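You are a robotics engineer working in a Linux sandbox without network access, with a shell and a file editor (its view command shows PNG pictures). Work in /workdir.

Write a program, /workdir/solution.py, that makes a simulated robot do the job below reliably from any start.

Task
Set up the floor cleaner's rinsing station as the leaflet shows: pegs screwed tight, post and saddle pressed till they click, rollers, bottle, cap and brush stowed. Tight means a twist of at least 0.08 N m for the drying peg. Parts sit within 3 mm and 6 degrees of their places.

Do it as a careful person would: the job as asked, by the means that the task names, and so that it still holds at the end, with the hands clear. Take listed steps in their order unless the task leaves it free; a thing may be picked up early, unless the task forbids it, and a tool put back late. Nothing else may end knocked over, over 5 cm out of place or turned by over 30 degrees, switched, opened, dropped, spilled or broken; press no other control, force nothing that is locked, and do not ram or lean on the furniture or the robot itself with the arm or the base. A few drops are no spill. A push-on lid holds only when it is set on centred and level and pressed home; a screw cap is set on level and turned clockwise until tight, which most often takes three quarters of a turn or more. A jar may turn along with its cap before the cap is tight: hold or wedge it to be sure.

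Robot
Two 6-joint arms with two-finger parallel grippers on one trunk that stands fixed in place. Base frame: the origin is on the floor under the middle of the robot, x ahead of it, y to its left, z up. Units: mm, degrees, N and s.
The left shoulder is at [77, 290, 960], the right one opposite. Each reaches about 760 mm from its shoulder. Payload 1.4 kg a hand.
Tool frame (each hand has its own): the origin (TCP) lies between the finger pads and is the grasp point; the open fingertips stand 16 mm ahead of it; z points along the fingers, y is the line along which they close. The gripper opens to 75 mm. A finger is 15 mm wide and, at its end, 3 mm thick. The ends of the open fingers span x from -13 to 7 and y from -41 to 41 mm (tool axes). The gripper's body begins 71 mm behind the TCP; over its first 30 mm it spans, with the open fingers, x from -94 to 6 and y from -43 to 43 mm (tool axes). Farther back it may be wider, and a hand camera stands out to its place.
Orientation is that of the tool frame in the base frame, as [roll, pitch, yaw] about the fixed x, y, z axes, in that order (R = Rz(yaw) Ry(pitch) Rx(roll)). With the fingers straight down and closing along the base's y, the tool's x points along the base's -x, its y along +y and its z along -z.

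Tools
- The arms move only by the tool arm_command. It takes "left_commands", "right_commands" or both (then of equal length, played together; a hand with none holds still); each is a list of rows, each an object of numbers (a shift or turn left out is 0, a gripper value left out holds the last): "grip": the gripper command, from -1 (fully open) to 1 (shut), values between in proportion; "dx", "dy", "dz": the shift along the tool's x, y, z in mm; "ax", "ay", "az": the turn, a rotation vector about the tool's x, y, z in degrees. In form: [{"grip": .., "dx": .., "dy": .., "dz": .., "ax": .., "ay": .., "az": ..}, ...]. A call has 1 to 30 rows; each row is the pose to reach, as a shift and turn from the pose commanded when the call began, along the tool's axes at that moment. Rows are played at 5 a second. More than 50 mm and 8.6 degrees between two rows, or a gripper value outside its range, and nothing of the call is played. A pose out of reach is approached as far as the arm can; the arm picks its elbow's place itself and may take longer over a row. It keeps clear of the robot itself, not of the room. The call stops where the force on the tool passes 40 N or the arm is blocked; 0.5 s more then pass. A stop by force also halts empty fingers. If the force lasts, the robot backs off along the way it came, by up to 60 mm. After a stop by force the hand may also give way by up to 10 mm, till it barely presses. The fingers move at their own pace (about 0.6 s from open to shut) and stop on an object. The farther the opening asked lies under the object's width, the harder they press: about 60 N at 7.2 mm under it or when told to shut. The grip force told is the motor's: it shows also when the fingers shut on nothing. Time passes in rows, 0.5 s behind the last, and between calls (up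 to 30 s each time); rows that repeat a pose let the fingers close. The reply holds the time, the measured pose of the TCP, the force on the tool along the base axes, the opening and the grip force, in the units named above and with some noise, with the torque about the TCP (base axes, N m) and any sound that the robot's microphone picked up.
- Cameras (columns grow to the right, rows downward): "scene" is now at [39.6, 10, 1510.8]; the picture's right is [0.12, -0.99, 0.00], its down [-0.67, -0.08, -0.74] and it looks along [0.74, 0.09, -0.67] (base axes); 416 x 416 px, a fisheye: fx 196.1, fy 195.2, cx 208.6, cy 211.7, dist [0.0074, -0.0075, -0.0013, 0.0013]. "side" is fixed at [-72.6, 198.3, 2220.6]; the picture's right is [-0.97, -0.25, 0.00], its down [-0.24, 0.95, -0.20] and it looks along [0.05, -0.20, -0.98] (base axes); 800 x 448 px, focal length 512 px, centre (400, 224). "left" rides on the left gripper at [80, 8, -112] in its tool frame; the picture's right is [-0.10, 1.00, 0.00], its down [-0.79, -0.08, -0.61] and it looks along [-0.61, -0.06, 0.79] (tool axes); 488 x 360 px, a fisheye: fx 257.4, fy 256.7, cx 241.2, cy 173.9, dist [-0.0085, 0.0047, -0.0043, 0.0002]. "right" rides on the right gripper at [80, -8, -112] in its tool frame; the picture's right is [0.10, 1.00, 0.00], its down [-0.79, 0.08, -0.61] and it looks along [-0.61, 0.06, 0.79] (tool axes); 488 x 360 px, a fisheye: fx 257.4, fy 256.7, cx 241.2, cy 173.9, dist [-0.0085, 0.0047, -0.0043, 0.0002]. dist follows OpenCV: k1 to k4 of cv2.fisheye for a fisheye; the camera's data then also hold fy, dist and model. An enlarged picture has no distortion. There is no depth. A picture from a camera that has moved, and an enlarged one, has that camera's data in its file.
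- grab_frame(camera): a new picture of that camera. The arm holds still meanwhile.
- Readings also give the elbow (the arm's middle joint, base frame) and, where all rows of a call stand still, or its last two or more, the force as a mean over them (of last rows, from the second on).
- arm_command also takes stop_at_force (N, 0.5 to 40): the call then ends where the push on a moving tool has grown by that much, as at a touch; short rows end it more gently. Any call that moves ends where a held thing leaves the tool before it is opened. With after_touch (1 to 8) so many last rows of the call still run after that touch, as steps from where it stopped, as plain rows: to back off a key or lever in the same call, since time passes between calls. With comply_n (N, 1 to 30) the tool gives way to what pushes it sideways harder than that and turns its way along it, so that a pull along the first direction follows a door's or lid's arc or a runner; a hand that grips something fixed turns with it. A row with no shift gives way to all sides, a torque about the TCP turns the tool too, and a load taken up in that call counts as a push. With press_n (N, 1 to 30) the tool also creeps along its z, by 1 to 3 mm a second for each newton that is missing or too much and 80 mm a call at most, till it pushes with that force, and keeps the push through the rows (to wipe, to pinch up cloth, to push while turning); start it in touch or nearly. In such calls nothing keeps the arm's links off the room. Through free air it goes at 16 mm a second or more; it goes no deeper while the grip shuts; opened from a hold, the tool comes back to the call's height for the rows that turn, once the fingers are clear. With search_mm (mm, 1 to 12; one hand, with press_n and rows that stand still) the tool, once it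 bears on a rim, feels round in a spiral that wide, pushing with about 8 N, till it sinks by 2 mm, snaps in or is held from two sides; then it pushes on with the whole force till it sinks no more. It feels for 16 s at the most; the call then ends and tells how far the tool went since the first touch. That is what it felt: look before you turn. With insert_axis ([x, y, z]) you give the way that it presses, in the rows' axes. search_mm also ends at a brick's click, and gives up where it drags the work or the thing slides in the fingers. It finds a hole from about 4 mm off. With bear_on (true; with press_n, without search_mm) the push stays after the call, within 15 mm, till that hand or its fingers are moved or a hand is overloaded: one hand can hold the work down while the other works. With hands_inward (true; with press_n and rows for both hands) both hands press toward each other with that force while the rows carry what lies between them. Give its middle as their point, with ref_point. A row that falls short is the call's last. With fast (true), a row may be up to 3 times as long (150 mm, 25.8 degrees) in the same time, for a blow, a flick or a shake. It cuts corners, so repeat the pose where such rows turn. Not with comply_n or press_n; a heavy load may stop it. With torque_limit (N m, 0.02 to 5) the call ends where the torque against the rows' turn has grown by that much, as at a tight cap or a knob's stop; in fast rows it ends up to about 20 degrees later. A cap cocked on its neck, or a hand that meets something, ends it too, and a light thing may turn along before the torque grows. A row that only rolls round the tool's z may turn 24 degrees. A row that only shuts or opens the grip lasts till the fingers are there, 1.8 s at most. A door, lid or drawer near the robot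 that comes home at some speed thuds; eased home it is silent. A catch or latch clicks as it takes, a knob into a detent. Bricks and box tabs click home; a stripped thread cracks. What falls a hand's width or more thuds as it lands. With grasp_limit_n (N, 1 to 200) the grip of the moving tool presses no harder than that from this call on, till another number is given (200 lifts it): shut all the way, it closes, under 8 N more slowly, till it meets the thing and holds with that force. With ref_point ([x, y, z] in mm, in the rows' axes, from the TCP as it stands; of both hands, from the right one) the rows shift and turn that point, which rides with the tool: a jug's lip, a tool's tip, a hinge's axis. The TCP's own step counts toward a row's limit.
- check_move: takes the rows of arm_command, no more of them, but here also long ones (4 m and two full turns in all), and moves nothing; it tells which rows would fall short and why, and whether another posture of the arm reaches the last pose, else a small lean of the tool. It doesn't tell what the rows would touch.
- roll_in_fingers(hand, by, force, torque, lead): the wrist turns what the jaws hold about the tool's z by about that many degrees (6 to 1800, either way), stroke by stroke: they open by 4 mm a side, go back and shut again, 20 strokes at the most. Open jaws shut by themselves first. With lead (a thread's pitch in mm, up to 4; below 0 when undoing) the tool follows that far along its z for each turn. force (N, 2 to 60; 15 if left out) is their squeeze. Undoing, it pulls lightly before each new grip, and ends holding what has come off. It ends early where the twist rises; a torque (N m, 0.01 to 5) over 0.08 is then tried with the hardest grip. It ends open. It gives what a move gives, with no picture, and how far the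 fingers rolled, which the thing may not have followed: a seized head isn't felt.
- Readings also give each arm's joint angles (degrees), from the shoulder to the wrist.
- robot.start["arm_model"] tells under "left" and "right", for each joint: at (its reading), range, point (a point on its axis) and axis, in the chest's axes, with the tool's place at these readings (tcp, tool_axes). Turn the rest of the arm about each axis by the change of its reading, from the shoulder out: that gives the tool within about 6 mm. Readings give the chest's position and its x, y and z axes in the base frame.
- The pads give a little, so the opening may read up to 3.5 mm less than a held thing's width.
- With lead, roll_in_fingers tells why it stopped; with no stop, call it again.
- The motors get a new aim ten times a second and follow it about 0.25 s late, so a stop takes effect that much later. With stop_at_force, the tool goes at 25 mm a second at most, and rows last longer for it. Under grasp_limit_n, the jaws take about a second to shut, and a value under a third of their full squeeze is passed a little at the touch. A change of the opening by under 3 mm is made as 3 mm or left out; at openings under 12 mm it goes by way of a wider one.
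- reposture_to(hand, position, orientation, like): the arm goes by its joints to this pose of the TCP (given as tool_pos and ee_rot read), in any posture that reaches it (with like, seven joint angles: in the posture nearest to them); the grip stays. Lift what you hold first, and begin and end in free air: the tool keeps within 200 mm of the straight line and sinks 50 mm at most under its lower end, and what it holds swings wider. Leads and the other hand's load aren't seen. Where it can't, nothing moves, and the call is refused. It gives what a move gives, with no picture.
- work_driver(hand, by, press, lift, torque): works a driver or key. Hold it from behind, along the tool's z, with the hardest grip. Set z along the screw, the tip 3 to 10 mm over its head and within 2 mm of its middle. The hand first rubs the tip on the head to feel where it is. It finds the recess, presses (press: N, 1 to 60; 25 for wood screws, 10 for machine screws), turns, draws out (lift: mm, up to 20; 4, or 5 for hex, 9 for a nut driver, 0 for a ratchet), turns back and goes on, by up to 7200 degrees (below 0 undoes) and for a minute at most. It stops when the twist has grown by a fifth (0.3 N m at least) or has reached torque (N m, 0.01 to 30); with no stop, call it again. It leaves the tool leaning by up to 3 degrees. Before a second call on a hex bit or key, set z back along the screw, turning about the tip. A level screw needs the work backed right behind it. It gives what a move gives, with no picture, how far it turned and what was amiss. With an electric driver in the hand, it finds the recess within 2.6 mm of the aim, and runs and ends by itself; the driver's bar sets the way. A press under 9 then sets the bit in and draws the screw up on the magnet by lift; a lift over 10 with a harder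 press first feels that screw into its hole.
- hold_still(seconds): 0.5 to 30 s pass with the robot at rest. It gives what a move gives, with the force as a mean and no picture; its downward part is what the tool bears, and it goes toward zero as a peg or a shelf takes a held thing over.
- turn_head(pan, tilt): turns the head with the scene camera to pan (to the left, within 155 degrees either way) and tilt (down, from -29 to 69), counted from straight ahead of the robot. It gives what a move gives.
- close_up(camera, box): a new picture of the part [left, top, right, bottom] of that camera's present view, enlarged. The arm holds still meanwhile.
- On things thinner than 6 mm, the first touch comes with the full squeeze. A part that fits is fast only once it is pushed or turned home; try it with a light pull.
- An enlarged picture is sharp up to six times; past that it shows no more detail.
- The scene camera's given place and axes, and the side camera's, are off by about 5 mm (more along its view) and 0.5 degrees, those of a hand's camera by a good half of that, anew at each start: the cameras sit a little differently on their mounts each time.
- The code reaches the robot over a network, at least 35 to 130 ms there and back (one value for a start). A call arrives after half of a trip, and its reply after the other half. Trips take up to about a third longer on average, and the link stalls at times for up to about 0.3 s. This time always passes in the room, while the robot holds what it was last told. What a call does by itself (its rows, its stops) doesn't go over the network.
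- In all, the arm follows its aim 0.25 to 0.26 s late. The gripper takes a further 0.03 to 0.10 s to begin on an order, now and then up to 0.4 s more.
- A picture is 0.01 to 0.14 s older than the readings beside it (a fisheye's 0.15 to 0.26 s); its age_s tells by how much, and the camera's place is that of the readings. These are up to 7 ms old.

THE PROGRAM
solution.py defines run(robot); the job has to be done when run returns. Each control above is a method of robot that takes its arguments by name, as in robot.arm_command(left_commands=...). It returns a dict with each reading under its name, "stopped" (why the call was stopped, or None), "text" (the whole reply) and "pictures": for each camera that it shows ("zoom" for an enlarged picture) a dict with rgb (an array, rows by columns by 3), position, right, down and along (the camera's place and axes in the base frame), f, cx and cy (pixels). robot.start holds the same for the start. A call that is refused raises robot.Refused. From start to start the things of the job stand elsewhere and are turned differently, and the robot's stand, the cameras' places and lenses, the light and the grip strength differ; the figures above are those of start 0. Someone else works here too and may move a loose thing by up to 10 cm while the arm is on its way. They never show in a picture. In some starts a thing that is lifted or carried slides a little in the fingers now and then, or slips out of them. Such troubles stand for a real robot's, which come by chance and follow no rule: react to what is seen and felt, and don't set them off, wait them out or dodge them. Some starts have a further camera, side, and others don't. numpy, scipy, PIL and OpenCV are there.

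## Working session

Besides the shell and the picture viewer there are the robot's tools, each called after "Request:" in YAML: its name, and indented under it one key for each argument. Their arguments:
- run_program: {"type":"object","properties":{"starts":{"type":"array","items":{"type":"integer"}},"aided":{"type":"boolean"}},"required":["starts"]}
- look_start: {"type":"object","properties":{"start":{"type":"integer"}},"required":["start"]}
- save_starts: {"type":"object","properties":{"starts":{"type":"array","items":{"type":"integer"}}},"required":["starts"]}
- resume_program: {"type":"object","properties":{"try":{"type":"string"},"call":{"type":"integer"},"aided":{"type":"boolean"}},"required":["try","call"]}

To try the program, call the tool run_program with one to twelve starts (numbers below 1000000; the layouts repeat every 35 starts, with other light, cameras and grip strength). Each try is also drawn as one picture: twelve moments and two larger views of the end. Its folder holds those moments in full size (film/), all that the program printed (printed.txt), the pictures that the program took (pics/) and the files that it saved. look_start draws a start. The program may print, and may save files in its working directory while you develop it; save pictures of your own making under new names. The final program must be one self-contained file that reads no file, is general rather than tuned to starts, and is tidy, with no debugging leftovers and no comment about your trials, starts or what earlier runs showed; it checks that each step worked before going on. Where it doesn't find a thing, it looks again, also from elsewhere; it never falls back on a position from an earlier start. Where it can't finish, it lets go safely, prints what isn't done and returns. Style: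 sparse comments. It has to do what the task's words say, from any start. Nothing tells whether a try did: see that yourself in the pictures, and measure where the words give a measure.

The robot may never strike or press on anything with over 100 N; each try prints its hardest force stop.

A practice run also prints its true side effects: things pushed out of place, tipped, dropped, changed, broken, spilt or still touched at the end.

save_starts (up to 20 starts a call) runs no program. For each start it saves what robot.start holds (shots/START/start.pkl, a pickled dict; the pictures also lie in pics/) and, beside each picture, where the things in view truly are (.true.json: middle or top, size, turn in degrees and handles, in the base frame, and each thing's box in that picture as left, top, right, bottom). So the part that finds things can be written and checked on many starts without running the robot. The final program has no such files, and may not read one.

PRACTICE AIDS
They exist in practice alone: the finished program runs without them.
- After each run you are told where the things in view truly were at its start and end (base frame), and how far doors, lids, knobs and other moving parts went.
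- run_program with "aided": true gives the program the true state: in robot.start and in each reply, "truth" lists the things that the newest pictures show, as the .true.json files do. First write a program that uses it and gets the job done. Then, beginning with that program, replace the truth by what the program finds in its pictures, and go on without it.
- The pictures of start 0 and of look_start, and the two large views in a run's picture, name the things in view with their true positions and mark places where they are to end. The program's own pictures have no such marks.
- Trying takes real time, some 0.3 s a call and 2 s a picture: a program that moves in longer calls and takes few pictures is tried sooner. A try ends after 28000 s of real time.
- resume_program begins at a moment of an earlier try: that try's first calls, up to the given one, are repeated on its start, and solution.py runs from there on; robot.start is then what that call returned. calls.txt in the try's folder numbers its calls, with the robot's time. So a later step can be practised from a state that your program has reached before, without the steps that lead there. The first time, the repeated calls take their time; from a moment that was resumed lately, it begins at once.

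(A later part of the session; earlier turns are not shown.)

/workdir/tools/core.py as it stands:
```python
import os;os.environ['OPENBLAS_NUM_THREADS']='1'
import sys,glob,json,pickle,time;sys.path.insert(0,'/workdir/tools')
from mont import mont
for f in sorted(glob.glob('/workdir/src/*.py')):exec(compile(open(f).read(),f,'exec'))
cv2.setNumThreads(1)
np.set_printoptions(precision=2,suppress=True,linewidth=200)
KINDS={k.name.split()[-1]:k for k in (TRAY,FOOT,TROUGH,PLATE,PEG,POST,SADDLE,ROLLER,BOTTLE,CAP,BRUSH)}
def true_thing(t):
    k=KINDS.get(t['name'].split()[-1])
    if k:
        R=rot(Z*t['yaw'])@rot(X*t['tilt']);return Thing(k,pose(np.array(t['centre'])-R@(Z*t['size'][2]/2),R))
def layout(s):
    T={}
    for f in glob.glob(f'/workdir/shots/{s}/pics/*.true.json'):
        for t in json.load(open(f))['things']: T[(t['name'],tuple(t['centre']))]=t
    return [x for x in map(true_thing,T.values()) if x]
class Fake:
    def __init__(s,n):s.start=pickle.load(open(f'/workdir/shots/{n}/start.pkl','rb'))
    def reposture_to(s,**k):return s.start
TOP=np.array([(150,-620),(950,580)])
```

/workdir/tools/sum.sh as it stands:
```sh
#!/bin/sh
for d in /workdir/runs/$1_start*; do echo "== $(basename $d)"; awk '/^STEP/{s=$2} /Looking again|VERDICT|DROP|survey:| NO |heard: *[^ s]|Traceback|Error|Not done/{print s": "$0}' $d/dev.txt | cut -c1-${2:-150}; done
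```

Request:
run_program:
  starts: [108,113,117,118,119,120,121,122,123,124]
  aided: true

```text
start 108: the program ran to its end; ended at 1341 s after 858 calls; force stops 0; side effects: none; picture: runs/022_start108/film.png
truly, at the start (base frame, mm): station foot middle [429.0, 46.0, 765.0], turned 18.0 degrees; rinsing trough middle [336.0, 365.0, 765.0], turned -89.0 degrees; scrubbing plate middle [458.0, 379.0, 770.0], turned -77.0 degrees; long roller middle [571.0, -173.0, 813.0], turned 24.0 degrees; long roller middle [603.0, -344.0, 813.0], turned 174.0 degrees; small floor wash bottle middle [461.0, -263.0, 803.0], turned 165.0 degrees; measuring cap middle [382.0, -318.0, 755.0], turned -114.0 degrees; cleaning brush middle [470.0, -317.0, 811.0], turned -87.0 degrees; parking post middle [541.0, 314.0, 807.0], turned -89.0 degrees; parking saddle middle [588.0, 417.0, 760.0], turned 94.0 degrees; drying peg middle [357.0, -182.0, 790.0], turned -87.0 degrees; drying peg middle [360.0, -248.0, 790.0], turned -87.0 degrees; parts tray middle [466.0, -267.0, 752.0], turned -87.0 degrees; parts tray middle [454.0, 367.0, 746.0], turned -89.0 degrees
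truly, at the end (base frame, mm): station foot middle [429.0, 47.0, 765.0], turned 18.0 degrees; rinsing trough middle [451.0, -18.0, 779.0], turned -162.0 degrees; scrubbing plate middle [451.0, -17.0, 788.0], turned -162.0 degrees; long roller middle [322.0, 79.0, 842.0], turned 61.0 degrees; long roller middle [497.0, 137.0, 842.0], turned -160.0 degrees; small floor wash bottle middle [385.0, 34.0, 817.0], turned -54.0 degrees; measuring cap middle [386.0, 33.0, 870.0], turned -32.0 degrees; cleaning brush middle [472.0, 63.0, 825.0], turned -63.0 degrees; parking post middle [408.0, 111.0, 821.0], turned -161.0 degrees; parking saddle middle [408.0, 111.0, 893.0], turned 18.0 degrees; drying peg middle [322.0, 79.0, 806.0], turned -60.0 degrees; drying peg middle [496.0, 136.0, 806.0], turned -46.0 degrees; parts tray middle [454.0, 367.0, 746.0], turned -89.0 degrees

start 113: the program ran to its end; ended at 1531 s after 962 calls; force stops 0; side effects: none; picture: runs/022_start113/film.png
truly, at the start (base frame, mm): station foot middle [516.0, 49.0, 765.0], turned -89.0 degrees; rinsing trough middle [387.0, 371.0, 765.0], turned -94.0 degrees; scrubbing plate middle [479.0, 364.0, 770.0], turned -94.0 degrees; long roller middle [613.0, -169.0, 813.0], turned 93.0 degrees; long roller middle [575.0, -287.0, 813.0], turned 140.0 degrees; small floor wash bottle middle [367.0, -300.0, 803.0], turned 115.0 degrees; measuring cap middle [433.0, -339.0, 755.0], turned -173.0 degrees; cleaning brush middle [499.0, -308.0, 811.0], turned -86.0 degrees; parking post middle [589.0, 329.0, 759.0], turned -98.0 degrees; parking saddle middle [629.0, 417.0, 760.0], turned -180.0 degrees; drying peg middle [382.0, -176.0, 790.0], turned -86.0 degrees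; drying peg middle [387.0, -242.0, 790.0], turned -86.0 degrees; parts tray middle [493.0, -258.0, 752.0], turned -86.0 degrees; parts tray middle [505.0, 362.0, 746.0], turned -94.0 degrees
truly, at the end (base frame, mm): station foot middle [515.0, 50.0, 765.0], turned -89.0 degrees; rinsing trough middle [447.0, 48.0, 779.0], turned 91.0 degrees; scrubbing plate middle [448.0, 49.0, 788.0], turned 91.0 degrees; long roller middle [581.0, -41.0, 842.0], turned 117.0 degrees; long roller middle [579.0, 143.0, 842.0], turned -160.0 degrees; small floor wash bottle middle [517.0, 95.0, 817.0], turned 99.0 degrees; measuring cap middle [517.0, 95.0, 870.0], turned -157.0 degrees; cleaning brush middle [518.0, 4.0, 825.0], turned -53.0 degrees; parking post middle [583.0, 50.0, 821.0], turned 91.0 degrees; parking saddle middle [583.0, 50.0, 893.0], turned 91.0 degrees; drying peg middle [578.0, 142.0, 806.0], turned -42.0 degrees; drying peg middle [580.0, -42.0, 806.0], turned -26.0 degrees; parts tray middle [505.0, 362.0, 746.0], turned -94.0 degrees
truly, parts that move: brown carton left bottom flap turns from 90 (shut) to 0 (open) degrees: 0 at the start, 0 to 0 on the way, 0 at the end

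start 117: the program ran to its end; ended at 1430 s after 886 calls; force stops 0; side effects: none; picture: runs/022_start117/film.png
truly, at the start (base frame, mm): station foot middle [287.0, -98.0, 765.0], turned 102.0 degrees; rinsing trough middle [259.0, 221.0, 765.0], turned -92.0 degrees; scrubbing plate middle [351.0, 217.0, 770.0], turned -92.0 degrees; long roller middle [452.0, -347.0, 813.0], turned -121.0 degrees; long roller middle [462.0, -494.0, 813.0], turned 0.0 degrees; small floor wash bottle middle [336.0, -352.0, 803.0], turned 172.0 degrees; measuring cap middle [323.0, -450.0, 755.0], turned 19.0 degrees; cleaning brush middle [374.0, -471.0, 811.0], turned -87.0 degrees; parking post middle [504.0, 149.0, 759.0], turned 4.0 degrees; parking saddle middle [504.0, 271.0, 760.0], turned 132.0 degrees; drying peg middle [260.0, -336.0, 790.0], turned -87.0 degrees; drying peg middle [264.0, -402.0, 790.0], turned -87.0 degrees; parts tray middle [370.0, -421.0, 752.0], turned -87.0 degrees; parts tray middle [377.0, 215.0, 746.0], turned -92.0 degrees; leaflet middle [689.0, -67.0, 873.0], turned -93.0 degrees
truly, at the end (base frame, mm): station foot middle [288.0, -98.0, 765.0], turned 102.0 degrees; rinsing trough middle [354.0, -84.0, 779.0], turned -78.0 degrees; scrubbing plate middle [355.0, -85.0, 788.0], turned -78.0 degrees; long roller middle [244.0, -200.0, 842.0], turned -50.0 degrees; long roller middle [206.0, -21.0, 842.0], turned 47.0 degrees; small floor wash bottle middle [296.0, -143.0, 817.0], turned -149.0 degrees; measuring cap middle [296.0, -143.0, 870.0], turned 127.0 degrees; cleaning brush middle [277.0, -53.0, 825.0], turned -46.0 degrees; parking post middle [221.0, -112.0, 821.0], turned -78.0 degrees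; parking saddle middle [221.0, -112.0, 893.0], turned -78.0 degrees; drying peg middle [244.0, -201.0, 806.0], turned -140.0 degrees; drying peg middle [207.0, -21.0, 806.0], turned -59.0 degrees; parts tray middle [370.0, -421.0, 752.0], turned -87.0 degrees

start 118: the program ran to its end; ended at 1430 s after 894 calls; force stops 0; side effects: none; picture: runs/022_start118/film.png
truly, at the start (base frame, mm): station foot middle [449.0, 35.0, 765.0], turned -85.0 degrees; rinsing trough middle [370.0, 363.0, 765.0], turned -89.0 degrees; scrubbing plate middle [505.0, 372.0, 770.0], turned -111.0 degrees; long roller middle [634.0, -188.0, 813.0], turned 6.0 degrees; long roller middle [577.0, -333.0, 813.0], turned -139.0 degrees; small floor wash bottle middle [498.0, -273.0, 803.0], turned 80.0 degrees; measuring cap middle [407.0, -299.0, 755.0], turned 45.0 degrees; cleaning brush middle [513.0, -326.0, 811.0], turned -93.0 degrees; parking post middle [610.0, 439.0, 759.0], turned 157.0 degrees; parking saddle middle [622.0, 349.0, 760.0], turned 83.0 degrees; drying peg middle [413.0, -181.0, 790.0], turned -93.0 degrees; drying peg middle [410.0, -247.0, 790.0], turned -93.0 degrees; parts tray middle [513.0, -276.0, 752.0], turned -93.0 degrees; parts tray middle [488.0, 365.0, 746.0], turned -89.0 degrees
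truly, at the end (base frame, mm): station foot middle [448.0, 35.0, 765.0], turned -85.0 degrees; rinsing trough middle [380.0, 30.0, 779.0], turned 95.0 degrees; scrubbing plate middle [381.0, 31.0, 788.0], turned 95.0 degrees; long roller middle [520.0, -50.0, 842.0], turned 41.0 degrees; long roller middle [505.0, 133.0, 842.0], turned -107.0 degrees; small floor wash bottle middle [446.0, 81.0, 817.0], turned 130.0 degrees; measuring cap middle [447.0, 81.0, 870.0], turned 73.0 degrees; cleaning brush middle [454.0, -10.0, 825.0], turned -58.0 degrees; parking post middle [516.0, 41.0, 821.0], turned 94.0 degrees; parking saddle middle [516.0, 41.0, 893.0], turned 95.0 degrees; drying peg middle [519.0, -51.0, 806.0], turned -95.0 degrees; drying peg middle [504.0, 132.0, 806.0], turned -96.0 degrees; parts tray middle [488.0, 365.0, 746.0], turned -89.0 degrees

start 119: the program ran to its end; ended at 1307 s after 811 calls; force stops 0; side effects: none; picture: runs/022_start119/film.png
truly, at the start (base frame, mm): station foot middle [425.0, -54.0, 765.0], turned -101.0 degrees; rinsing trough middle [359.0, 259.0, 765.0], turned -87.0 degrees; scrubbing plate middle [451.0, 264.0, 770.0], turned -87.0 degrees; long roller middle [542.0, -322.0, 813.0], turned -33.0 degrees; long roller middle [552.0, -427.0, 813.0], turned 124.0 degrees; small floor wash bottle middle [450.0, -352.0, 803.0], turned -145.0 degrees; measuring cap middle [308.0, -410.0, 755.0], turned -180.0 degrees; cleaning brush middle [446.0, -433.0, 811.0], turned -93.0 degrees; parking post middle [618.0, 206.0, 759.0], turned 5.0 degrees; parking saddle middle [606.0, 309.0, 760.0], turned -19.0 degrees; drying peg middle [346.0, -288.0, 790.0], turned -93.0 degrees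; drying peg middle [343.0, -354.0, 790.0], turned -93.0 degrees; parts tray middle [446.0, -383.0, 752.0], turned -93.0 degrees; parts tray middle [477.0, 266.0, 746.0], turned -87.0 degrees
truly, at the end (base frame, mm): station foot middle [424.0, -53.0, 765.0], turned -100.0 degrees; rinsing trough middle [357.0, -41.0, 779.0], turned -100.0 degrees; scrubbing plate middle [358.0, -42.0, 788.0], turned -100.0 degrees; long roller middle [504.0, 27.0, 842.0], turned 9.0 degrees; long roller middle [471.0, -154.0, 842.0], turned 162.0 degrees; small floor wash bottle middle [435.0, -8.0, 817.0], turned -120.0 degrees; measuring cap middle [436.0, -8.0, 870.0], turned -169.0 degrees; cleaning brush middle [418.0, -98.0, 825.0], turned -45.0 degrees; parking post middle [491.0, -65.0, 821.0], turned 80.0 degrees; parking saddle middle [491.0, -65.0, 893.0], turned 80.0 degrees; drying peg middle [471.0, -155.0, 806.0], turned -72.0 degrees; drying peg middle [503.0, 26.0, 806.0], turned -16.0 degrees; parts tray middle [446.0, -383.0, 752.0], turned -93.0 degrees

start 120: the program ran to its end; ended at 1356 s after 847 calls; force stops 0; side effects: none; picture: runs/022_start120/film.png
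truly, at the start (base frame, mm): station foot middle [368.0, -57.0, 765.0], turned -88.0 degrees; rinsing trough middle [241.0, 283.0, 765.0], turned -93.0 degrees; scrubbing plate middle [333.0, 278.0, 770.0], turned -93.0 degrees; long roller middle [457.0, -338.0, 813.0], turned 150.0 degrees; long roller middle [420.0, -432.0, 813.0], turned 172.0 degrees; small floor wash bottle middle [316.0, -323.0, 803.0], turned -163.0 degrees; measuring cap middle [229.0, -436.0, 755.0], turned 119.0 degrees; cleaning brush middle [347.0, -423.0, 811.0], turned -98.0 degrees; parking post middle [481.0, 305.0, 759.0], turned -20.0 degrees; parking saddle middle [432.0, 328.0, 767.0], turned -93.0 degrees; drying peg middle [260.0, -270.0, 790.0], turned -98.0 degrees; drying peg middle [251.0, -335.0, 790.0], turned -98.0 degrees; parts tray middle [351.0, -374.0, 752.0], turned -98.0 degrees; parts tray middle [359.0, 276.0, 746.0], turned -93.0 degrees; leaflet middle [665.0, 38.0, 873.0], turned -96.0 degrees
truly, at the end (base frame, mm): station foot middle [368.0, -57.0, 765.0], turned -88.0 degrees; rinsing trough middle [300.0, -59.0, 779.0], turned 92.0 degrees; scrubbing plate middle [300.0, -60.0, 788.0], turned -88.0 degrees; long roller middle [435.0, -147.0, 842.0], turned -159.0 degrees; long roller middle [430.0, 37.0, 842.0], turned -113.0 degrees; small floor wash bottle middle [369.0, -11.0, 817.0], turned -87.0 degrees; measuring cap middle [370.0, -11.0, 870.0], turned -47.0 degrees; cleaning brush middle [371.0, -103.0, 825.0], turned -26.0 degrees; parking post middle [436.0, -55.0, 821.0], turned 91.0 degrees; parking saddle middle [436.0, -55.0, 893.0], turned -90.0 degrees; drying peg middle [434.0, -147.0, 806.0], turned -39.0 degrees; drying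 peg middle [429.0, 36.0, 806.0], turned -6.0 degrees; parts tray middle [351.0, -374.0, 752.0], turned -98.0 degrees; parts tray middle [359.0, 276.0, 746.0], turned -93.0 degrees

start 121: the program ran to its end; ended at 1430 s after 836 calls; force stops 0; side effects: none; picture: runs/022_start121/film.png
truly, at the start (base frame, mm): station foot middle [365.0, -86.0, 765.0], turned -83.0 degrees; rinsing trough middle [224.0, 236.0, 765.0], turned -92.0 degrees; scrubbing plate middle [316.0, 233.0, 770.0], turned -92.0 degrees; long roller middle [440.0, -406.0, 813.0], turned -110.0 degrees; long roller middle [465.0, -483.0, 813.0], turned -91.0 degrees; small floor wash bottle middle [342.0, -398.0, 803.0], turned 67.0 degrees; measuring cap middle [213.0, -472.0, 755.0], turned -123.0 degrees; cleaning brush middle [359.0, -475.0, 811.0], turned -91.0 degrees; parking post middle [435.0, 161.0, 759.0], turned -74.0 degrees; parking saddle middle [459.0, 265.0, 760.0], turned -73.0 degrees; drying peg middle [255.0, -333.0, 790.0], turned -91.0 degrees; drying peg middle [254.0, -399.0, 790.0], turned -91.0 degrees; parts tray middle [358.0, -425.0, 752.0], turned -91.0 degrees; parts tray middle [342.0, 232.0, 746.0], turned -92.0 degrees
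truly, at the end (base frame, mm): station foot middle [365.0, -85.0, 765.0], turned -83.0 degrees; rinsing trough middle [298.0, -94.0, 779.0], turned 97.0 degrees; scrubbing plate middle [299.0, -94.0, 788.0], turned -83.0 degrees; long roller middle [418.0, 14.0, 842.0], turned -18.0 degrees; long roller middle [440.0, -169.0, 842.0], turned -46.0 degrees; small floor wash bottle middle [362.0, -38.0, 817.0], turned 165.0 degrees; measuring cap middle [363.0, -38.0, 870.0], turned 99.0 degrees; cleaning brush middle [373.0, -131.0, 825.0], turned -25.0 degrees; parking post middle [432.0, -77.0, 821.0], turned 97.0 degrees; parking saddle middle [432.0, -77.0, 893.0], turned 96.0 degrees; drying peg middle [439.0, -169.0, 806.0], turned -101.0 degrees; drying peg middle [418.0, 14.0, 806.0], turned -51.0 degrees; parts tray middle [358.0, -425.0, 752.0], turned -90.0 degrees; parts tray middle [342.0, 232.0, 746.0], turned -92.0 degrees

start 122: the program ran to its end; ended at 1450 s after 920 calls; force stops 0; side effects: none; picture: runs/022_start122/film.png
truly, at the start (base frame, mm): station foot middle [442.0, 29.0, 765.0], turned 2.0 degrees; rinsing trough middle [351.0, 344.0, 765.0], turned -91.0 degrees; scrubbing plate middle [443.0, 342.0, 770.0], turned -91.0 degrees; long roller middle [591.0, -137.0, 809.0], turned 104.0 degrees; long roller middle [508.0, -291.0, 813.0], turned 112.0 degrees; small floor wash bottle middle [413.0, -255.0, 803.0], turned -20.0 degrees; measuring cap middle [353.0, -375.0, 755.0], turned 33.0 degrees; cleaning brush middle [457.0, -373.0, 811.0], turned -87.0 degrees; parking post middle [553.0, 337.0, 759.0], turned 151.0 degrees; parking saddle middle [607.0, 303.0, 760.0], turned 87.0 degrees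; drying peg middle [344.0, -238.0, 790.0], turned -87.0 degrees; drying peg middle [347.0, -304.0, 790.0], turned -87.0 degrees; parts tray middle [453.0, -323.0, 752.0], turned -87.0 degrees; parts tray middle [469.0, 342.0, 746.0], turned -91.0 degrees
truly, at the end (base frame, mm): station foot middle [442.0, 29.0, 765.0], turned 2.0 degrees; rinsing trough middle [445.0, -39.0, 779.0], turned -178.0 degrees; scrubbing plate middle [445.0, -39.0, 788.0], turned -178.0 degrees; long roller middle [531.0, 97.0, 842.0], turned 162.0 degrees; long roller middle [348.0, 91.0, 842.0], turned 168.0 degrees; small floor wash bottle middle [395.0, 29.0, 817.0], turned -88.0 degrees; measuring cap middle [394.0, 30.0, 870.0], turned 134.0 degrees; cleaning brush middle [488.0, 33.0, 825.0], turned -43.0 degrees; parking post middle [439.0, 97.0, 821.0], turned 3.0 degrees; parking saddle middle [439.0, 97.0, 893.0], turned 3.0 degrees; drying peg middle [347.0, 90.0, 806.0], turned -40.0 degrees; drying peg middle [531.0, 97.0, 806.0], turned -92.0 degrees; parts tray middle [453.0, -323.0, 752.0], turned -87.0 degrees; parts tray middle [469.0, 342.0, 746.0], turned -91.0 degrees

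start 123: the program ran to its end; ended at 1325 s after 785 calls; force stops 0; side effects: none; picture: runs/022_start123/film.png
truly, at the start (base frame, mm): station foot middle [377.0, -42.0, 765.0], turned -83.0 degrees; rinsing trough middle [276.0, 281.0, 765.0], turned -86.0 degrees; scrubbing plate middle [367.0, 288.0, 770.0], turned -86.0 degrees; long roller middle [559.0, -182.0, 809.0], turned -174.0 degrees; long roller middle [501.0, -427.0, 813.0], turned 50.0 degrees; small floor wash bottle middle [413.0, -359.0, 803.0], turned 52.0 degrees; measuring cap middle [345.0, -424.0, 755.0], turned -96.0 degrees; cleaning brush middle [397.0, -433.0, 811.0], turned -92.0 degrees; parking post middle [482.0, 241.0, 807.0], turned -86.0 degrees; parking saddle middle [469.0, 326.0, 760.0], turned 53.0 degrees; drying peg middle [295.0, -289.0, 790.0], turned -92.0 degrees; drying peg middle [293.0, -354.0, 790.0], turned -92.0 degrees; parts tray middle [393.0, 290.0, 746.0], turned -86.0 degrees; parts tray middle [397.0, -383.0, 752.0], turned -92.0 degrees
truly, at the end (base frame, mm): station foot middle [377.0, -42.0, 765.0], turned -83.0 degrees; rinsing trough middle [310.0, -50.0, 779.0], turned -83.0 degrees; scrubbing plate middle [310.0, -51.0, 788.0], turned -83.0 degrees; long roller middle [452.0, -124.0, 842.0], turned -151.0 degrees; long roller middle [431.0, 57.0, 842.0], turned 142.0 degrees; small floor wash bottle middle [375.0, 5.0, 817.0], turned 100.0 degrees; measuring cap middle [375.0, 4.0, 870.0], turned -180.0 degrees; cleaning brush middle [384.0, -87.0, 825.0], turned -21.0 degrees; parking post middle [445.0, -33.0, 821.0], turned -83.0 degrees; parking saddle middle [445.0, -33.0, 893.0], turned 97.0 degrees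; drying peg middle [452.0, -125.0, 806.0], turned -38.0 degrees; drying peg middle [430.0, 58.0, 806.0], turned -7.0 degrees; parts tray middle [397.0, -383.0, 752.0], turned -92.0 degrees; parts tray middle [393.0, 290.0, 746.0], turned -86.0 degrees

start 124: the program ran to its end; ended at 1344 s after 819 calls; force stops 0; side effects: none; picture: runs/022_start124/film.png
truly, at the start (base frame, mm): station foot middle [377.0, 99.0, 765.0], turned -86.0 degrees; rinsing trough middle [233.0, 455.0, 765.0], turned -99.0 degrees; scrubbing plate middle [324.0, 441.0, 770.0], turned -99.0 degrees; long roller middle [512.0, -160.0, 813.0], turned -70.0 degrees; long roller middle [434.0, -283.0, 813.0], turned 121.0 degrees; small floor wash bottle middle [363.0, -218.0, 803.0], turned -109.0 degrees; measuring cap middle [293.0, -292.0, 755.0], turned 98.0 degrees; cleaning brush middle [366.0, -272.0, 811.0], turned -97.0 degrees; parking post middle [451.0, 374.0, 759.0], turned 140.0 degrees; parking saddle middle [445.0, 445.0, 760.0], turned 164.0 degrees; drying peg middle [277.0, -119.0, 790.0], turned -97.0 degrees; drying peg middle [269.0, -185.0, 790.0], turned -97.0 degrees; parts tray middle [370.0, -222.0, 752.0], turned -97.0 degrees; parts tray middle [349.0, 436.0, 746.0], turned -99.0 degrees; leaflet middle [677.0, 95.0, 873.0], turned -87.0 degrees
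truly, at the end (base frame, mm): station foot middle [377.0, 100.0, 765.0], turned -85.0 degrees; rinsing trough middle [310.0, 95.0, 779.0], turned 95.0 degrees; scrubbing plate middle [310.0, 96.0, 788.0], turned 95.0 degrees; long roller middle [449.0, 14.0, 842.0], turned -39.0 degrees; long roller middle [434.0, 197.0, 842.0], turned 167.0 degrees; small floor wash bottle middle [375.0, 147.0, 817.0], turned -41.0 degrees; measuring cap middle [376.0, 147.0, 870.0], turned -132.0 degrees; cleaning brush middle [383.0, 54.0, 825.0], turned -61.0 degrees; parking post middle [445.0, 106.0, 821.0], turned 95.0 degrees; parking saddle middle [445.0, 106.0, 893.0], turned 95.0 degrees; drying peg middle [448.0, 14.0, 806.0], turned -89.0 degrees; drying peg middle [433.0, 197.0, 806.0], turned -37.0 degrees; parts tray middle [349.0, 436.0, 746.0], turned -99.0 degrees
```

```bash
cd /workdir; tools/sum.sh 022; grep -h "stroke\|SEATED drying" runs/022_start113/dev.txt | cut -c1-170; grep -n "roller" runs/022_start113/dev.txt | grep look | cut -c1-200
```

```text
== 022_start108
11: VERDICT 1.0/0 1.2/0 0.5/0 0.8/0 0.7/0 0.8/0 0.7/0 0.9/0 0.9/0 2.4/0 0.2/0 t1341 cpu142
== 022_start113
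2: Looking again: the fingers missed the scrubbing plate
11: VERDICT 0.8/0 1.0/0 1.3/0 1.3/0 1.2/0 1.3/0 1.7/0 0.7/0 1.4/0 1.6/0 0.2/0 t1530 cpu148
== 022_start117
10: Looking again: the fingers missed the measuring cap
11: VERDICT 0.5/0 1.2/0 0.6/0 0.8/0 0.5/0 0.7/0 1.5/0 0.7/0 0.8/0 1.2/0 0.7/0 t1429 cpu182
== 022_start118
11: VERDICT 1.0/0 2.1/0 0.3/0 0.8/0 0.3/0 0.6/0 1.6/0 1.2/0 0.5/0 1.4/0 0.7/0 t1429 cpu137
== 022_start119
11: VERDICT 0.2/0 1.3/0 0.5/0 0.3/0 0.2/0 0.5/0 1.2/0 0.9/0 1.2/0 2.3/0 0.6/0 t1307 cpu139
== 022_start120
3: Looking again: the right arm was stopped: out of reach
4: Looking again: the right arm was stopped: out of reach
11: VERDICT 0.4/0 0.6/0 1.2/0 1.2/0 0.4/0 0.6/0 1.4/0 0.6/0 0.8/0 1.9/0 0.6/0 t1356 cpu143
== 022_start121
10:   survey: GONE bru -8/13/8/93 [ 358. -479.  811.] err 9
11: VERDICT 0.9/0 1.7/0 0.7/0 0.9/0 0.6/0 0.8/0 0.9/0 0.7/0 1.4/0 2.2/0 0.7/0 t1428 cpu154
== 022_start122
11: VERDICT 0.6/0 0.6/0 0.9/0 1.1/0 0.6/0 0.8/0 1.4/0 1.2/0 1.2/0 2.3/0 0.4/0 t1449 cpu146
== 022_start123
11: VERDICT 0.6/0 0.9/0 1.1/0 0.6/0 0.9/0 1.0/0 1.8/0 1.6/0 2.0/0 1.9/0 0.7/0 t1324 cpu137
== 022_start124
7:  look45 [615] t1077 r roller NO roH74 d [0.0, 0.0, 0.0, 0.0, 0.0, 0.0] arm [0.0, -0.0, 0.0] 0.0 host [0.0, 0.0] cpu0.1
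7: Looking again: the roller is not home yet
11: VERDICT 1.2/0 2.1/0 0.3/0 0.8/0 0.3/0 0.6/0 1.4/0 0.6/0 1.1/0 1.7/0 0.3/0 t1343 cpu140
   stroke 958 False 0 twist 0.08 0.19 [ 0.5 -0.4  4.1 -0.6 -0.5  0.7] [ 0.1  1.  -0.1] 17.1 24.7 
   stroke 838 False 0 twist 0.08 0.17 [ 0.7  1.3  1.  -0.4 -0.7  0.6] [-2.9  0.3 -0.9] 17.1 13.6 
   stroke 718 False 0 twist 0.15 0.23 [ 0.6  0.5  3.1 -0.3 -0.4  0.5] [-9.5  1.8  0.4] 17.1 13.6 
   stroke 598 False 0 twist 0.04 0.06 [ 0.6  1.6  3.4 -0.5 -0.6  0.1] [-1.8  0.6  0.7] 17.1 13.4 
   stroke 478 False 0 twist 0.03 0.09 [-0.1  1.4  0.2  0.5 -0.   0.4] [-1.1  0.7 -0.1] 17.1 12.8 
   stroke 358 False 0 twist 0.05 0.10 [ 0.7  0.9  3.7 -0.  -0.2  0.4] [-4.3  1.7  0.7] 17.1 13.0 
   stroke 238 False 0 twist 0.04 0.13 [ 0.7  1.5  3.  -0.2 -0.2  0.6] [-3.6  0.8 -1.1] 17.1 13.4 
   stroke 118 False 0 twist 0.06 0.13 [-0.   0.7  2.9 -0.1 -0.2  0.5] [-1.2 -0.6  0.3] 17.1 12.5 
   stroke -2 False 0 twist 0.13 0.13 [ 0.6  2.5  1.1 -0.1 -0.5  0. ] [-4.7  0.7 -0.1] 17.1 14.2 
   stroke -122 False 0 twist 0.19 0.30 [ 1.   0.6  1.7 -0.3  0.1  0.8] [-3.1  0.1 -0.1] 17.1 13.5 
   stroke -152 True 1 twist 0.26 0.44 [ 0.1  1.1  2.8 -0.1  0.2  1.3] [-3.7  1.   0.6] 16.7 35.0 
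   stroke -182 True 2 twist 0.14 0.33 [ 0.2  1.6  3.7 -0.5 -0.1  1.3] [ 5.7 -0.7  1.1] 16.7 34.7 
   stroke -212 True 3 twist 0.22 0.39 [ 1.9  0.   3.9 -0.2 -0.2  1.1] [-3.9  0.1  0.4] 16.7 34.7 
   SEATED drying peg True [-0.    0.08  0.45] [0.69 0.22]
   stroke 922 False 0 twist 0.08 0.17 [ 1.6  0.   4.1 -0.7 -0.5  0.6] [-3.3 -1.8  0. ] 17.1 25.7 
   stroke 827 False 0 twist 0.08 0.14 [ 0.3  1.2 -2.  -0.   0.3  0.4] [-4.7 -3.1  0.5] 17.1 13.8 
   stroke 732 False 0 twist 0.02 0.12 [ 1.2  1.1  6.4 -0.1 -1.2  0.7] [-2.4 -2.5 -0.1] 17.1 13.6 
   stroke 637 False 0 twist 0.13 0.22 [ 0.2  1.6  1.4  0.3 -0.7  0.6] [-9.1 -6.1  0.1] 17.1 13.1 
   stroke 542 False 0 twist 0.11 0.13 [ 1.3  1.8  6.9  0.  -1.   0.1] [-8.7 -7.3 -1. ] 17.1 13.9 
   stroke 447 False 0 twist 0.10 0.18 [ 0.9  1.4  2.8  0.  -0.1  0.5] [-4.2 -2.8 -0.6] 17.1 13.0 
   stroke 352 False 0 twist 0.10 0.16 [ 0.4  1.4  3.1 -0.4 -0.2  0.4] [-7.7 -5.9 -0.2] 17.1 13.3 
   stroke 257 False 0 twist 0.04 0.07 [ 1.4  1.3  7.1 -0.1 -1.   0.2] [-3.  -2.4  0.2] 17.1 14.1 
   stroke 162 False 0 twist 0.04 0.13 [ 0.1  1.1  0.8 -0.  -0.7  0.6] [1.4 0.7 0. ] 17.1 13.2 
   stroke 67 False 0 twist -0.01 0.09 [0.5 1.9 0.3 0.  0.2 0.7] [8.5 6.1 2.1] 17.1 11.7 
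   stroke -28 False 0 twist 0.07 0.13 [-1.3  1.8  0.9  0.1 -0.   0.4] [-3.3 -2.1 -0.4] 17.1 13.5 
   stroke -123 False 0 twist 0.13 0.22 [ 0.4  1.1  0.8 -0.3  0.2  0.6] [-5.7 -4.4  0.5] 17.1 13.2 
   stroke -153 True 1 twist 0.28 0.54 [ 1.7  2.1  5.4  0.2 -1.   1.7] [-3.2 -2.6 -0.8] 16.7 37.0 
   stroke -183 True 2 twist 0.33 0.48 [ 1.6  2.2  1.2 -0.2 -0.6  1. ] [4.  1.  0.3] 16.7 38.0 
   stroke -213 True 3 twist 0.38 0.68 [ 0.1  1.6  4.2 -0.3 -0.4  2. ] [7.9 2.7 0. ] 16.7 37.8 
   SEATED drying peg True [-0.    0.13  0.45] [0.69 0.15]
170: look47 [707] t1171 r roller ok roH76 d [1.0, -1.0, -0.0, -0.1, 0.2, 0.3] arm [0.1, 1.5, 1.3] 0.5 host [] cpu0.2
171: look48 [726] t1198 r roller* ok foS58 foW66 peW67 roH76 roS69 roW76 d [0.7, -0.1, -0.3, 0.1, -0.3, 0.2] arm [-1.6, 0.1, -2.7] 0.3 host [0.6, 0.4] cpu0.8
172: look49 [734] t1204 r roller* ok foS57 foW67 peW70 roH73 roS75 roW69 d [-0.9, 0.0, 0.7, -4.4, 0.8, -1.5] arm [0.9, -1.1, -1.9] 0.2 host [0.4, 0.2] cpu0.9
175: look50 [745] t1220 r roller ok foW71 roH75 roW77 d [1.3, 0.1, -0.1, -0.1, -0.1, 0.5] arm [1.3, -1.4, 1.9] 0.3 host [0.2, 0.0] cpu0.3
179: look51 [762] t1251 r roller ok roH74 roS67 d [1.9, -0.4, -0.3, 0.1, -0.1, -0.9] arm [-0.9, 1.5, 3.2] 0.3 host [] cpu0.2
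180: look52 [777] t1269 r roller* ok foH62 foS60 foW73 peS74 peW64 roH70 roS71 roW66 d [-0.7, 0.4, 0.1, 0.4, -0.2, 0.3] arm [-1.0, -0.1, -2.5] 0.3 host [0.3, 0.7] cpu0.9
181: look53 [783] t1274 r roller* ok foH61 foS59 foW71 peS74 peW72 roH70 roS62 roW69 d [-0.1, -0.0, 0.1, 0.2, 0.0, 0.2] arm [-0.6, 2.1, -0.2] 0.3 host [0.2, 0.3] cpu1.0
185: look54 [797] t1293 r roller ok foH66 foS56 foW74 roH76 roS56 roW69 d [-0.3, 0.9, 0.2, -0.1, -0.2, -0.2] arm [1.0, -0.7, 0.8] 0.4 host [0.2, 0.0] cpu0.4
```

View /workdir/runs/022_start113/film.png

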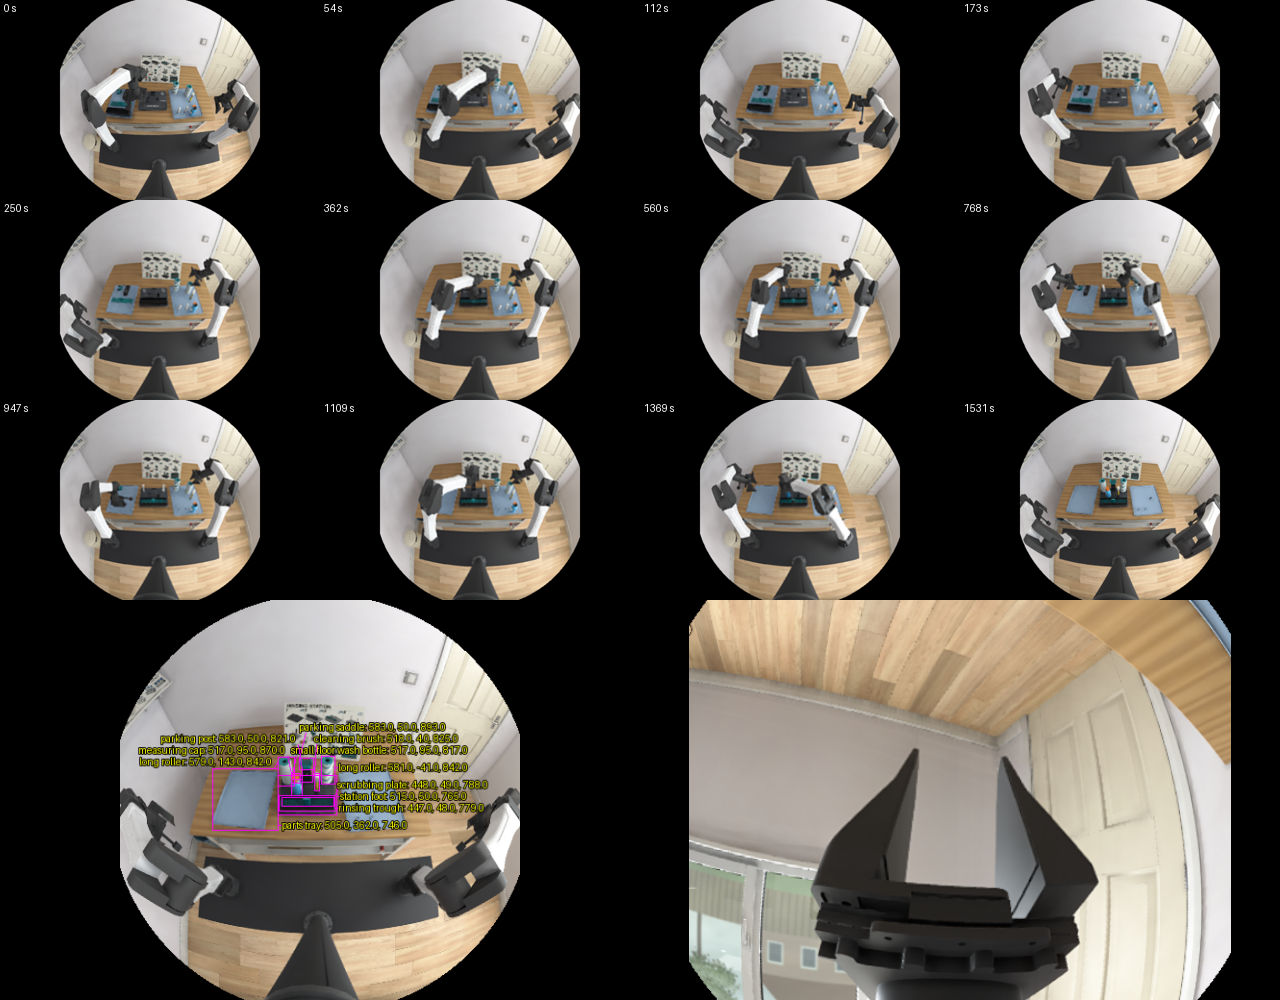

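```bash
cd /workdir; grep -B4 -A14 "out of reach" runs/022_start120/dev.txt | cut -c1-170 | head -70; grep -B6 -A6 "GONE" runs/022_start121/dev.txt | cut -c1-200; grep -B3 -A5 "missed" runs/022_start113/dev.txt runs/022_start117/dev.txt -h | cut -c1-200; ls v | head -50
```

```text
   stroke -111 False 0 twist 0.10 0.11 [ 2.   1.   4.8  0.7 -0.7  0.1] [-6.1 -7.3  0.4] 16.9 15.5 
   stroke -231 False 0 twist 0.15 0.35 [ 1.6  1.2  3.8  0.1 -0.6  1.3] [-1.4 -2.9  0.1] 16.9 15.4 
   stroke -261 True 1 twist 0.46 0.94 [ 2.7  2.8  4.   0.3 -0.7  3.2] [-1.1 -3.7 -1.2] 16.9 37.6 
   stroke -291 True 2 twist 0.52 0.97 [ 2.7  3.1  3.1  0.2 -0.8  3. ] [7.7 4.4 1.5] 16.9 37.7 
   [285] right hand out of reach, approached as far as the arm can: row 1 (row 1: the arm can't take that pose from this posture; short by 0.0 mm and 3.0 degrees)
Looking again: the right arm was stopped: out of reach
 find46 [298] 1 drying peg 90/32/68/100 [414.  36. 818.] [-0. -0.  1.] err 20 cpu1
 find47 [300] 2 drying peg 116/51/75/96 [421.  36. 806.] [-0. -0.  1.] err 9 cpu2
 confirm tra 180/116/59/91 tra 118/91/48/78 foo 164/53/55/96 lea 124/88/51/100 pla 98/58/64/77 tro 46/8/46/56 rol 103/22/69/100 rol 104/28/66/100 bot 90/24/65/99 pos 118/
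STEP 3 drying peg 300
 look25 [305] t542 l peg ok peH80 peS71 d [-0.1, 0.1, -0.1, -0.2, 0.1, -0.4] arm [-0.2, -1.1, -0.0] 0.3 host [] cpu0.2
   stroke -79 False 0 twist 0.27 0.58 [-0.8 -3.6  3.6 -0.7  0.2  2.1] [-1.3 -1.2  1.7] 16.9 22.5 
   stroke -109 True 1 twist 0.46 0.89 [ 1.1 -2.9  4.1 -0.8 -0.5  2.8] [ 0.6 -2.4  2. ] 16.9 37.7 
   stroke -139 True 2 twist 0.63 1.15 [-0.8  0.9  3.3 -0.3  0.2  3.4] [-1.3 -0.8  3.1] 16.9 38.4 
   stroke -169 True 3 twist 0.39 0.77 [-1.7  0.2  3.4  0.   0.2  2.5] [ 0.3 -0.9  1.7] 16.9 34.8 
 look26 [337] t584 l peg ok foH71 foS61 peH74 peS65 d [0.6, -0.2, -0.2, 0.2, 0.4, 0.6] arm [-0.5, -0.5, -0.5] 0.3 host [0.1] cpu0.2
   SEATED drying peg True [-0.01 -0.03 -0.2 ] [ 0.3  -0.26]
 confirm tra 182/116/60/91 tra 118/92/48/78 foo 154/44/55/100 lea 125/88/51/100 pla 97/58/64/76 tro 40/5/43/58 rol 102/22/68/100 rol 104/28/66/100 bot 91/23/65/99 pos 121
STEP 4 drying peg 346
 look27 [351] t603 r peg ok peH77 peS73 d [0.3, 0.3, 0.0, -0.3, 0.1, 0.1] arm [1.2, -1.6, 1.0] 0.3 host [] cpu0.1
--
   stroke -32 False 0 twist 0.19 0.32 [ 0.9 -2.4  2.8 -0.4  0.2  0.9] [-0.1 -1.2  2.3] 17.2 16.3 
   stroke -62 True 1 twist 0.38 0.73 [ 0.1 -2.2  2.8 -0.1  0.2  2.3] [-1.1 -1.7  0. ] 16.9 35.4 
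   stroke -92 True 2 twist 0.38 0.84 [ 0.1 -2.7  3.3  0.   0.2  3. ] [-2.4 -2.9  0.3] 16.9 37.4 
   stroke -122 True 3 twist 0.46 0.79 [-0.  -2.5  2.8 -0.1  0.   2.2] [5.9 1.4 2.6] 17.2 37.6 
Looking again: the right arm was stopped: out of reach
 find48 [454] 1 drying peg 83/29/66/98 [ 424. -148.  806.] [-0. -0.  1.] err 11 cpu1
 find49 [456] 2 drying peg 107/43/74/97 [ 424. -148.  806.] [-0. -0.  1.] err 11 cpu2
 confirm tra 181/116/59/91 tra 118/91/48/78 foo 159/47/56/100 lea 124/88/50/100 pla 97/52/66/77 tro 39/5/43/56 rol 103/21/69/100 rol 103/28/65/100 bot 92/23/65/100 pos 12
STEP 4 drying peg 456
 look30 [461] t837 r peg ok peH74 peS70 d [-0.4, 0.1, 0.2, 0.1, 0.1, 0.8] arm [0.2, 0.0, -1.4] 0.1 host [] cpu0.2
   stroke -15 False 0 twist 0.22 0.46 [ 6.7 -0.6  3.9 -0.  -1.6  1.6] [2.9 0.1 1.9] 16.9 21.3 
   stroke -45 True 1 twist 0.32 0.68 [ 1.2 -1.7  4.  -0.4 -0.3  2.4] [-0.5 -0.4  1. ] 16.9 37.2 
   stroke -75 True 2 twist 0.51 0.86 [ 1.8  0.6  5.5 -0.3 -0.4  2.3] [6.7 2.  4. ] 16.9 36.8 
   stroke -105 True 3 twist 0.23 0.45 [ 1.  -2.1  3.5 -0.7 -0.7  1.4] [ 2.  -0.1  2.6] 16.9 34.6 
 look31 [486] t873 r peg ok foH61 foS54 foW73 peH74 peS67 peW68 d [-0.7, -0.5, 0.4, 0.2, -0.0, -1.9] arm [-0.5, 1.2, 0.3] 0.2 host [0.3] cpu0.3
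   SEATED drying peg True [ 0.   -0.01  0.39] [-0.1 -0.3]
 confirm tra 180/116/59/91 tra 118/92/48/78 foo 152/40/55/100 lea 123/87/50/100 pla 97/53/66/77 tro 40/5/44/59 rol 103/21/69/100 rol 103/28/65/100 bot 91/22/65/100 pos 12
STEP 5 parking post 496
 look32 [501] t897 l post ok poH74 poS59 d [-0.3, 0.1, 0.2, -0.1, -0.1, -0.1] arm [1.8, 0.7, -0.7] 0.5 host [] cpu0.2
 look59 [753] t1314 r cap* ok foH59 foS55 foW54 boH73 boW68 caH75 caW69 d [-3.7, 0.4, 6.3, -2.3, -1.1, 0.3] arm [-0.2, -0.1, -0.4] 0.1 host [0.1, 1.2] cpu0.9
 look60 [757] t1316 r cap* ok foH60 foS55 foW54 boH72 boW65 caH71 caW69 d [0.0, -0.0, 0.0, 0.2, -0.0, 0.0] arm [-0.1, 0.7, 0.2] 0.1 host [0.4, 0.2] cpu0.9
   level 9 height 8.4 [0.66 0.36] [ 0.3 -0.2  1.8]
   level -3 height 0.9 [1.45 0.04] [1.  0.4 3. ]
 look61 [769] t1328 r cap ok foH58 foS57 foW56 boH71 boW63 caH73 caW73 d [1.6, 0.2, 1.2, 0.1, 0.1, 0.6] arm [0.8, 0.3, -1.1] 0.2 host [0.3, 0.2] cpu0.3
   SEATED measuring cap False [-0.05  0.87  1.32] [-0.08 -0.16]
  survey: GONE bru -8/13/8/93 [ 358. -479.  811.] err 9
 find47 [780] 1 brush 78/36/61/94 [ 362. -475.  812.] [0.09 0.04 1.  ] err 4 cpu1
 find48 [782] 2 brush 89/39/66/94 [ 363. -475.  812.] [0.08 0.05 1.  ] err 4 cpu2
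 confirm tra 180/86/69/98 tra 154/99/49/100 foo 131/28/52/100 lea 138/73/74/99 pla 97/63/59/78 tro 59/23/48/57 rol 97/17/68/100 rol 92/17/65/100 bot 43/7/64/77 cap 124/49/64/100 bru -8/13/8/93 cpu5
STEP 11 brush 782
 look62 [787] t1365 r brush ok brH44 brS55 d [0.1, -0.1, 0.2, -0.1, -0.0, -0.0] arm [0.8, 0.9, 0.4] 0.4 host [] cpu0.2
 look63 [804] t1392 r brush* ok foH61 foS58 foW50 brH59 brS63 brW64 d [-1.5, -0.2, 1.0, 0.5, -0.5, -0.2] arm [0.1, -0.4, 0.5] 0.3 host [0.3] cpu0.8
 confirm tra 153/105/61/74 tra 154/87/66/76 foo 170/52/58/100 lea 135/107/77/74 pla 163/73/74/100 tro 139/79/53/99 rol 133/49/70/100 rol 114/38/66/100 bot 104/37/64/100 pos 135/48/71/100 sad 124/54/53
STEP 2 scrubbing plate 149
 look18 [154] t272 l plate ok plH79 plS76 d [0.2, 1.0, -0.1, 0.1, 0.1, 0.0] arm [0.0, -1.1, 1.4] 0.7 host [] cpu0.2
Looking again: the fingers missed the scrubbing plate
 find46 [176] 1 scrubbing plate 160/70/74/100 [445. 380. 770.] [-0.  0.  1.] err 7 cpu1
 find47 [178] 2 scrubbing plate 165/71/76/100 [445. 380. 770.] [0. 0. 1.] err 7 cpu2
 confirm tra 152/104/61/74 tra 142/73/65/76 foo 170/51/58/100 lea 135/107/77/74 tro 139/80/53/99 rol 134/50/70/100 rol 114/38/66/100 bot 105/36/65/100 pos 135/47/71/100 sad 124/54/53/100 cap 78/56/64/
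STEP 2 scrubbing plate 178
 look19 [183] t320 l plate ok plH76 plS74 d [0.0, 0.2, 0.1, -0.0, 0.2, 0.0] arm [-0.5, -2.0, -1.6] 0.6 host [] cpu0.2
--
 confirm tra 187/94/71/96 tra 192/110/62/100 foo 101/18/48/100 lea 149/83/80/100 pla 84/46/63/77 tro 73/35/53/53 rol 90/12/68/99 rol 93/14/69/100 bot 53/8/55/89 cap 130/53/66/100 bru 74/37/56/93 cpu2
STEP 10 measuring cap 773
 look66 [778] t1279 r cap ok caH81 caS74 d [0.1, -0.3, -0.1, -0.0, 0.0, -0.5] arm [1.3, 0.7, 0.5] 0.3 host [] cpu0.2
Looking again: the fingers missed the measuring cap
 find46 [793] 1 measuring cap 128/53/65/100 [ 278. -512.  757.] [-0. -0.  1.] err 8 cpu1
 find47 [795] 2 measuring cap 131/44/71/100 [ 278. -512.  757.] [-0.  0.  1.] err 8 cpu2
 confirm tra 187/93/71/96 tra 193/111/62/100 foo 98/17/47/100 lea 149/83/80/100 pla 82/46/62/77 tro 74/34/53/53 rol 90/11/68/99 rol 94/14/69/100 bot 53/8/56/91 bru 74/37/56/93 cpu5
STEP 10 measuring cap 795
 look67 [800] t1321 r cap ok caH80 caS80 d [-0.1, -0.4, -0.3, -0.1, 0.0, -0.0] arm [0.9, 1.3, 0.0] 0.1 host [] cpu0.2
a.png
b.png
c.png
```

```bash
cd /workdir && cat tools/replay.py | head -60; grep "look5[5-9]" runs/022_start121/dev.txt | cut -c1-160; ./py tools/replay.py 022_start121 58
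```

```text
from core import *
BY={k.name:k for k in list(KINDS.values())+[SOCKET,LEAFLET]}
def load(run):return pickle.load(open(f'/workdir/runs/{run}/looks.pkl','rb'))
def pic(v):return dict(v,rgb=cv2.imdecode(v['jpg'],1)[...,::-1])
def rebuild(L):
    job=Job.__new__(Job);R=Fake(0);job.robot=R;job.arms=[Arm(R,h) for h in SIDE]
    for a,d in zip(job.arms,L['arms']):
        for k,v in d.items():setattr(a,k,v)
        a.camera.frame.local=d['mount']
        for l,T in zip(a.links,a.frames(a.q)):l.local=T
    arm=[a for a in job.arms if a.hand==L['hand']][0]
    job.things=[Thing(BY[n],T) for n,T,_ in L['things']];foot=job.all(FOOT)[0];job.placed={0:foot};job.foot=foot
    for t,(n,T,st) in zip(job.things,L['things']):
        if st=='held':arm.held=t;t.frame.attach(arm.frame)
        elif st:t.frame.attach(foot.frame)
    job.scene=Camera(R,'scene',R.start['pictures']['scene']);job.scene.frame.local=L['views'][1]['cam']
    for c,v in zip((arm.camera,job.scene,[a for a in job.arms if a is not arm][0].camera),L['views']):c.view=lambda *a,V=View(pic(v),c.frame):V
    return job,arm,job.things[L['part']],[job.things[k] for k in L['hosts']]
def true_of(L,t):
    c=[x for x in map(true_thing,L['truth']) if x and x.kind is t.kind]
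    return min(c,key=lambda x:norm(x.middle-t.middle)) if c else None
def draw(fit,views,size=700):
    ims=[]
    for v in views:
        s=size/v.rgb.shape[1];im=cv2.resize((255*(v.rgb[...,::-1]/255.)**.6).astype('u1'),None,fx=s,fy=s,interpolation=cv2.INTER_CUBIC)
        for t in fit.traces:
            if t.view is v:
                for u in (t.pixels()+.5)*s-.5:cv2.circle(im,tuple(int(c) for c in np.clip(u,-99,1999)*16),10,(0,0,255) if t.body is fit.traces[-1].body else(0,255,0),-1,cv2.LINE_AA,4)
        ims.append(im)
    return ims
if __name__=='__main__':
    LL=load(sys.argv[1]);ims=[]
    for k in map(int,sys.argv[2:]):
        L=LL[k];job,arm,part,hosts=rebuild(L);tr=true_of(L,part);b=part.middle;t0=time.time()
        ok=job.look(arm,part,L['spreads'],hosts);fit,views=job.last_fit
        print(k,part.kind.name,ok,[round(t.support,2) for t in fit.traces],'was',b-tr.middle,'now',part.middle-tr.middle,'%.1fs'%(time.time()-t0))
        ims+=draw(fit,views)
    mont(ims[-len(views):],'/workdir/v/a.png',len(views))
 look55 [703] t1232 r bottle* ok foH63 foS67 foW58 boH69 boW69 d [0.7, 0.0, 1.6, 0.1, 0.2, -0.1] arm [0.1, -0.7, 0.1] 0.4 host [0.4] cpu0.7
 look56 [711] t1238 r bottle* ok foH62 foS65 foW56 boH71 boW69 d [-0.0, -0.0, 0.1, 0.0, 0.1, 0.0] arm [0.6, -1.0, 0.3] 0.2 host [0.5] cpu0.7
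 look57 [723] t1250 r bottle ok foH59 foS60 foW56 boH77 boW64 d [1.3, 1.4, -0.4, -0.2, 0.1, 1.1] arm [0.7, -0.1, -0.9] 0.3 host [0.6] cpu0.3
 look58 [740] t1283 r cap ok caH84 caS70 d [-0.1, -0.4, -0.1, 0.1, 0.1, 0.7] arm [0.4, -0.4, 1.4] 0.1 host [] cpu0.2
 look59 [753] t1314 r cap* ok foH59 foS55 foW54 boH73 boW68 caH75 caW69 d [-3.7, 0.4, 6.3, -2.3, -1.1, 0.3] arm [-0.2, -0.1, -0.4] 0.1 host [0.1, 1.2] cpu0.9
58 measuring cap True [0.84, 0.69] was [-1.99 -3.06  1.7 ] now [-2.09 -3.48  1.59] 0.2s
```

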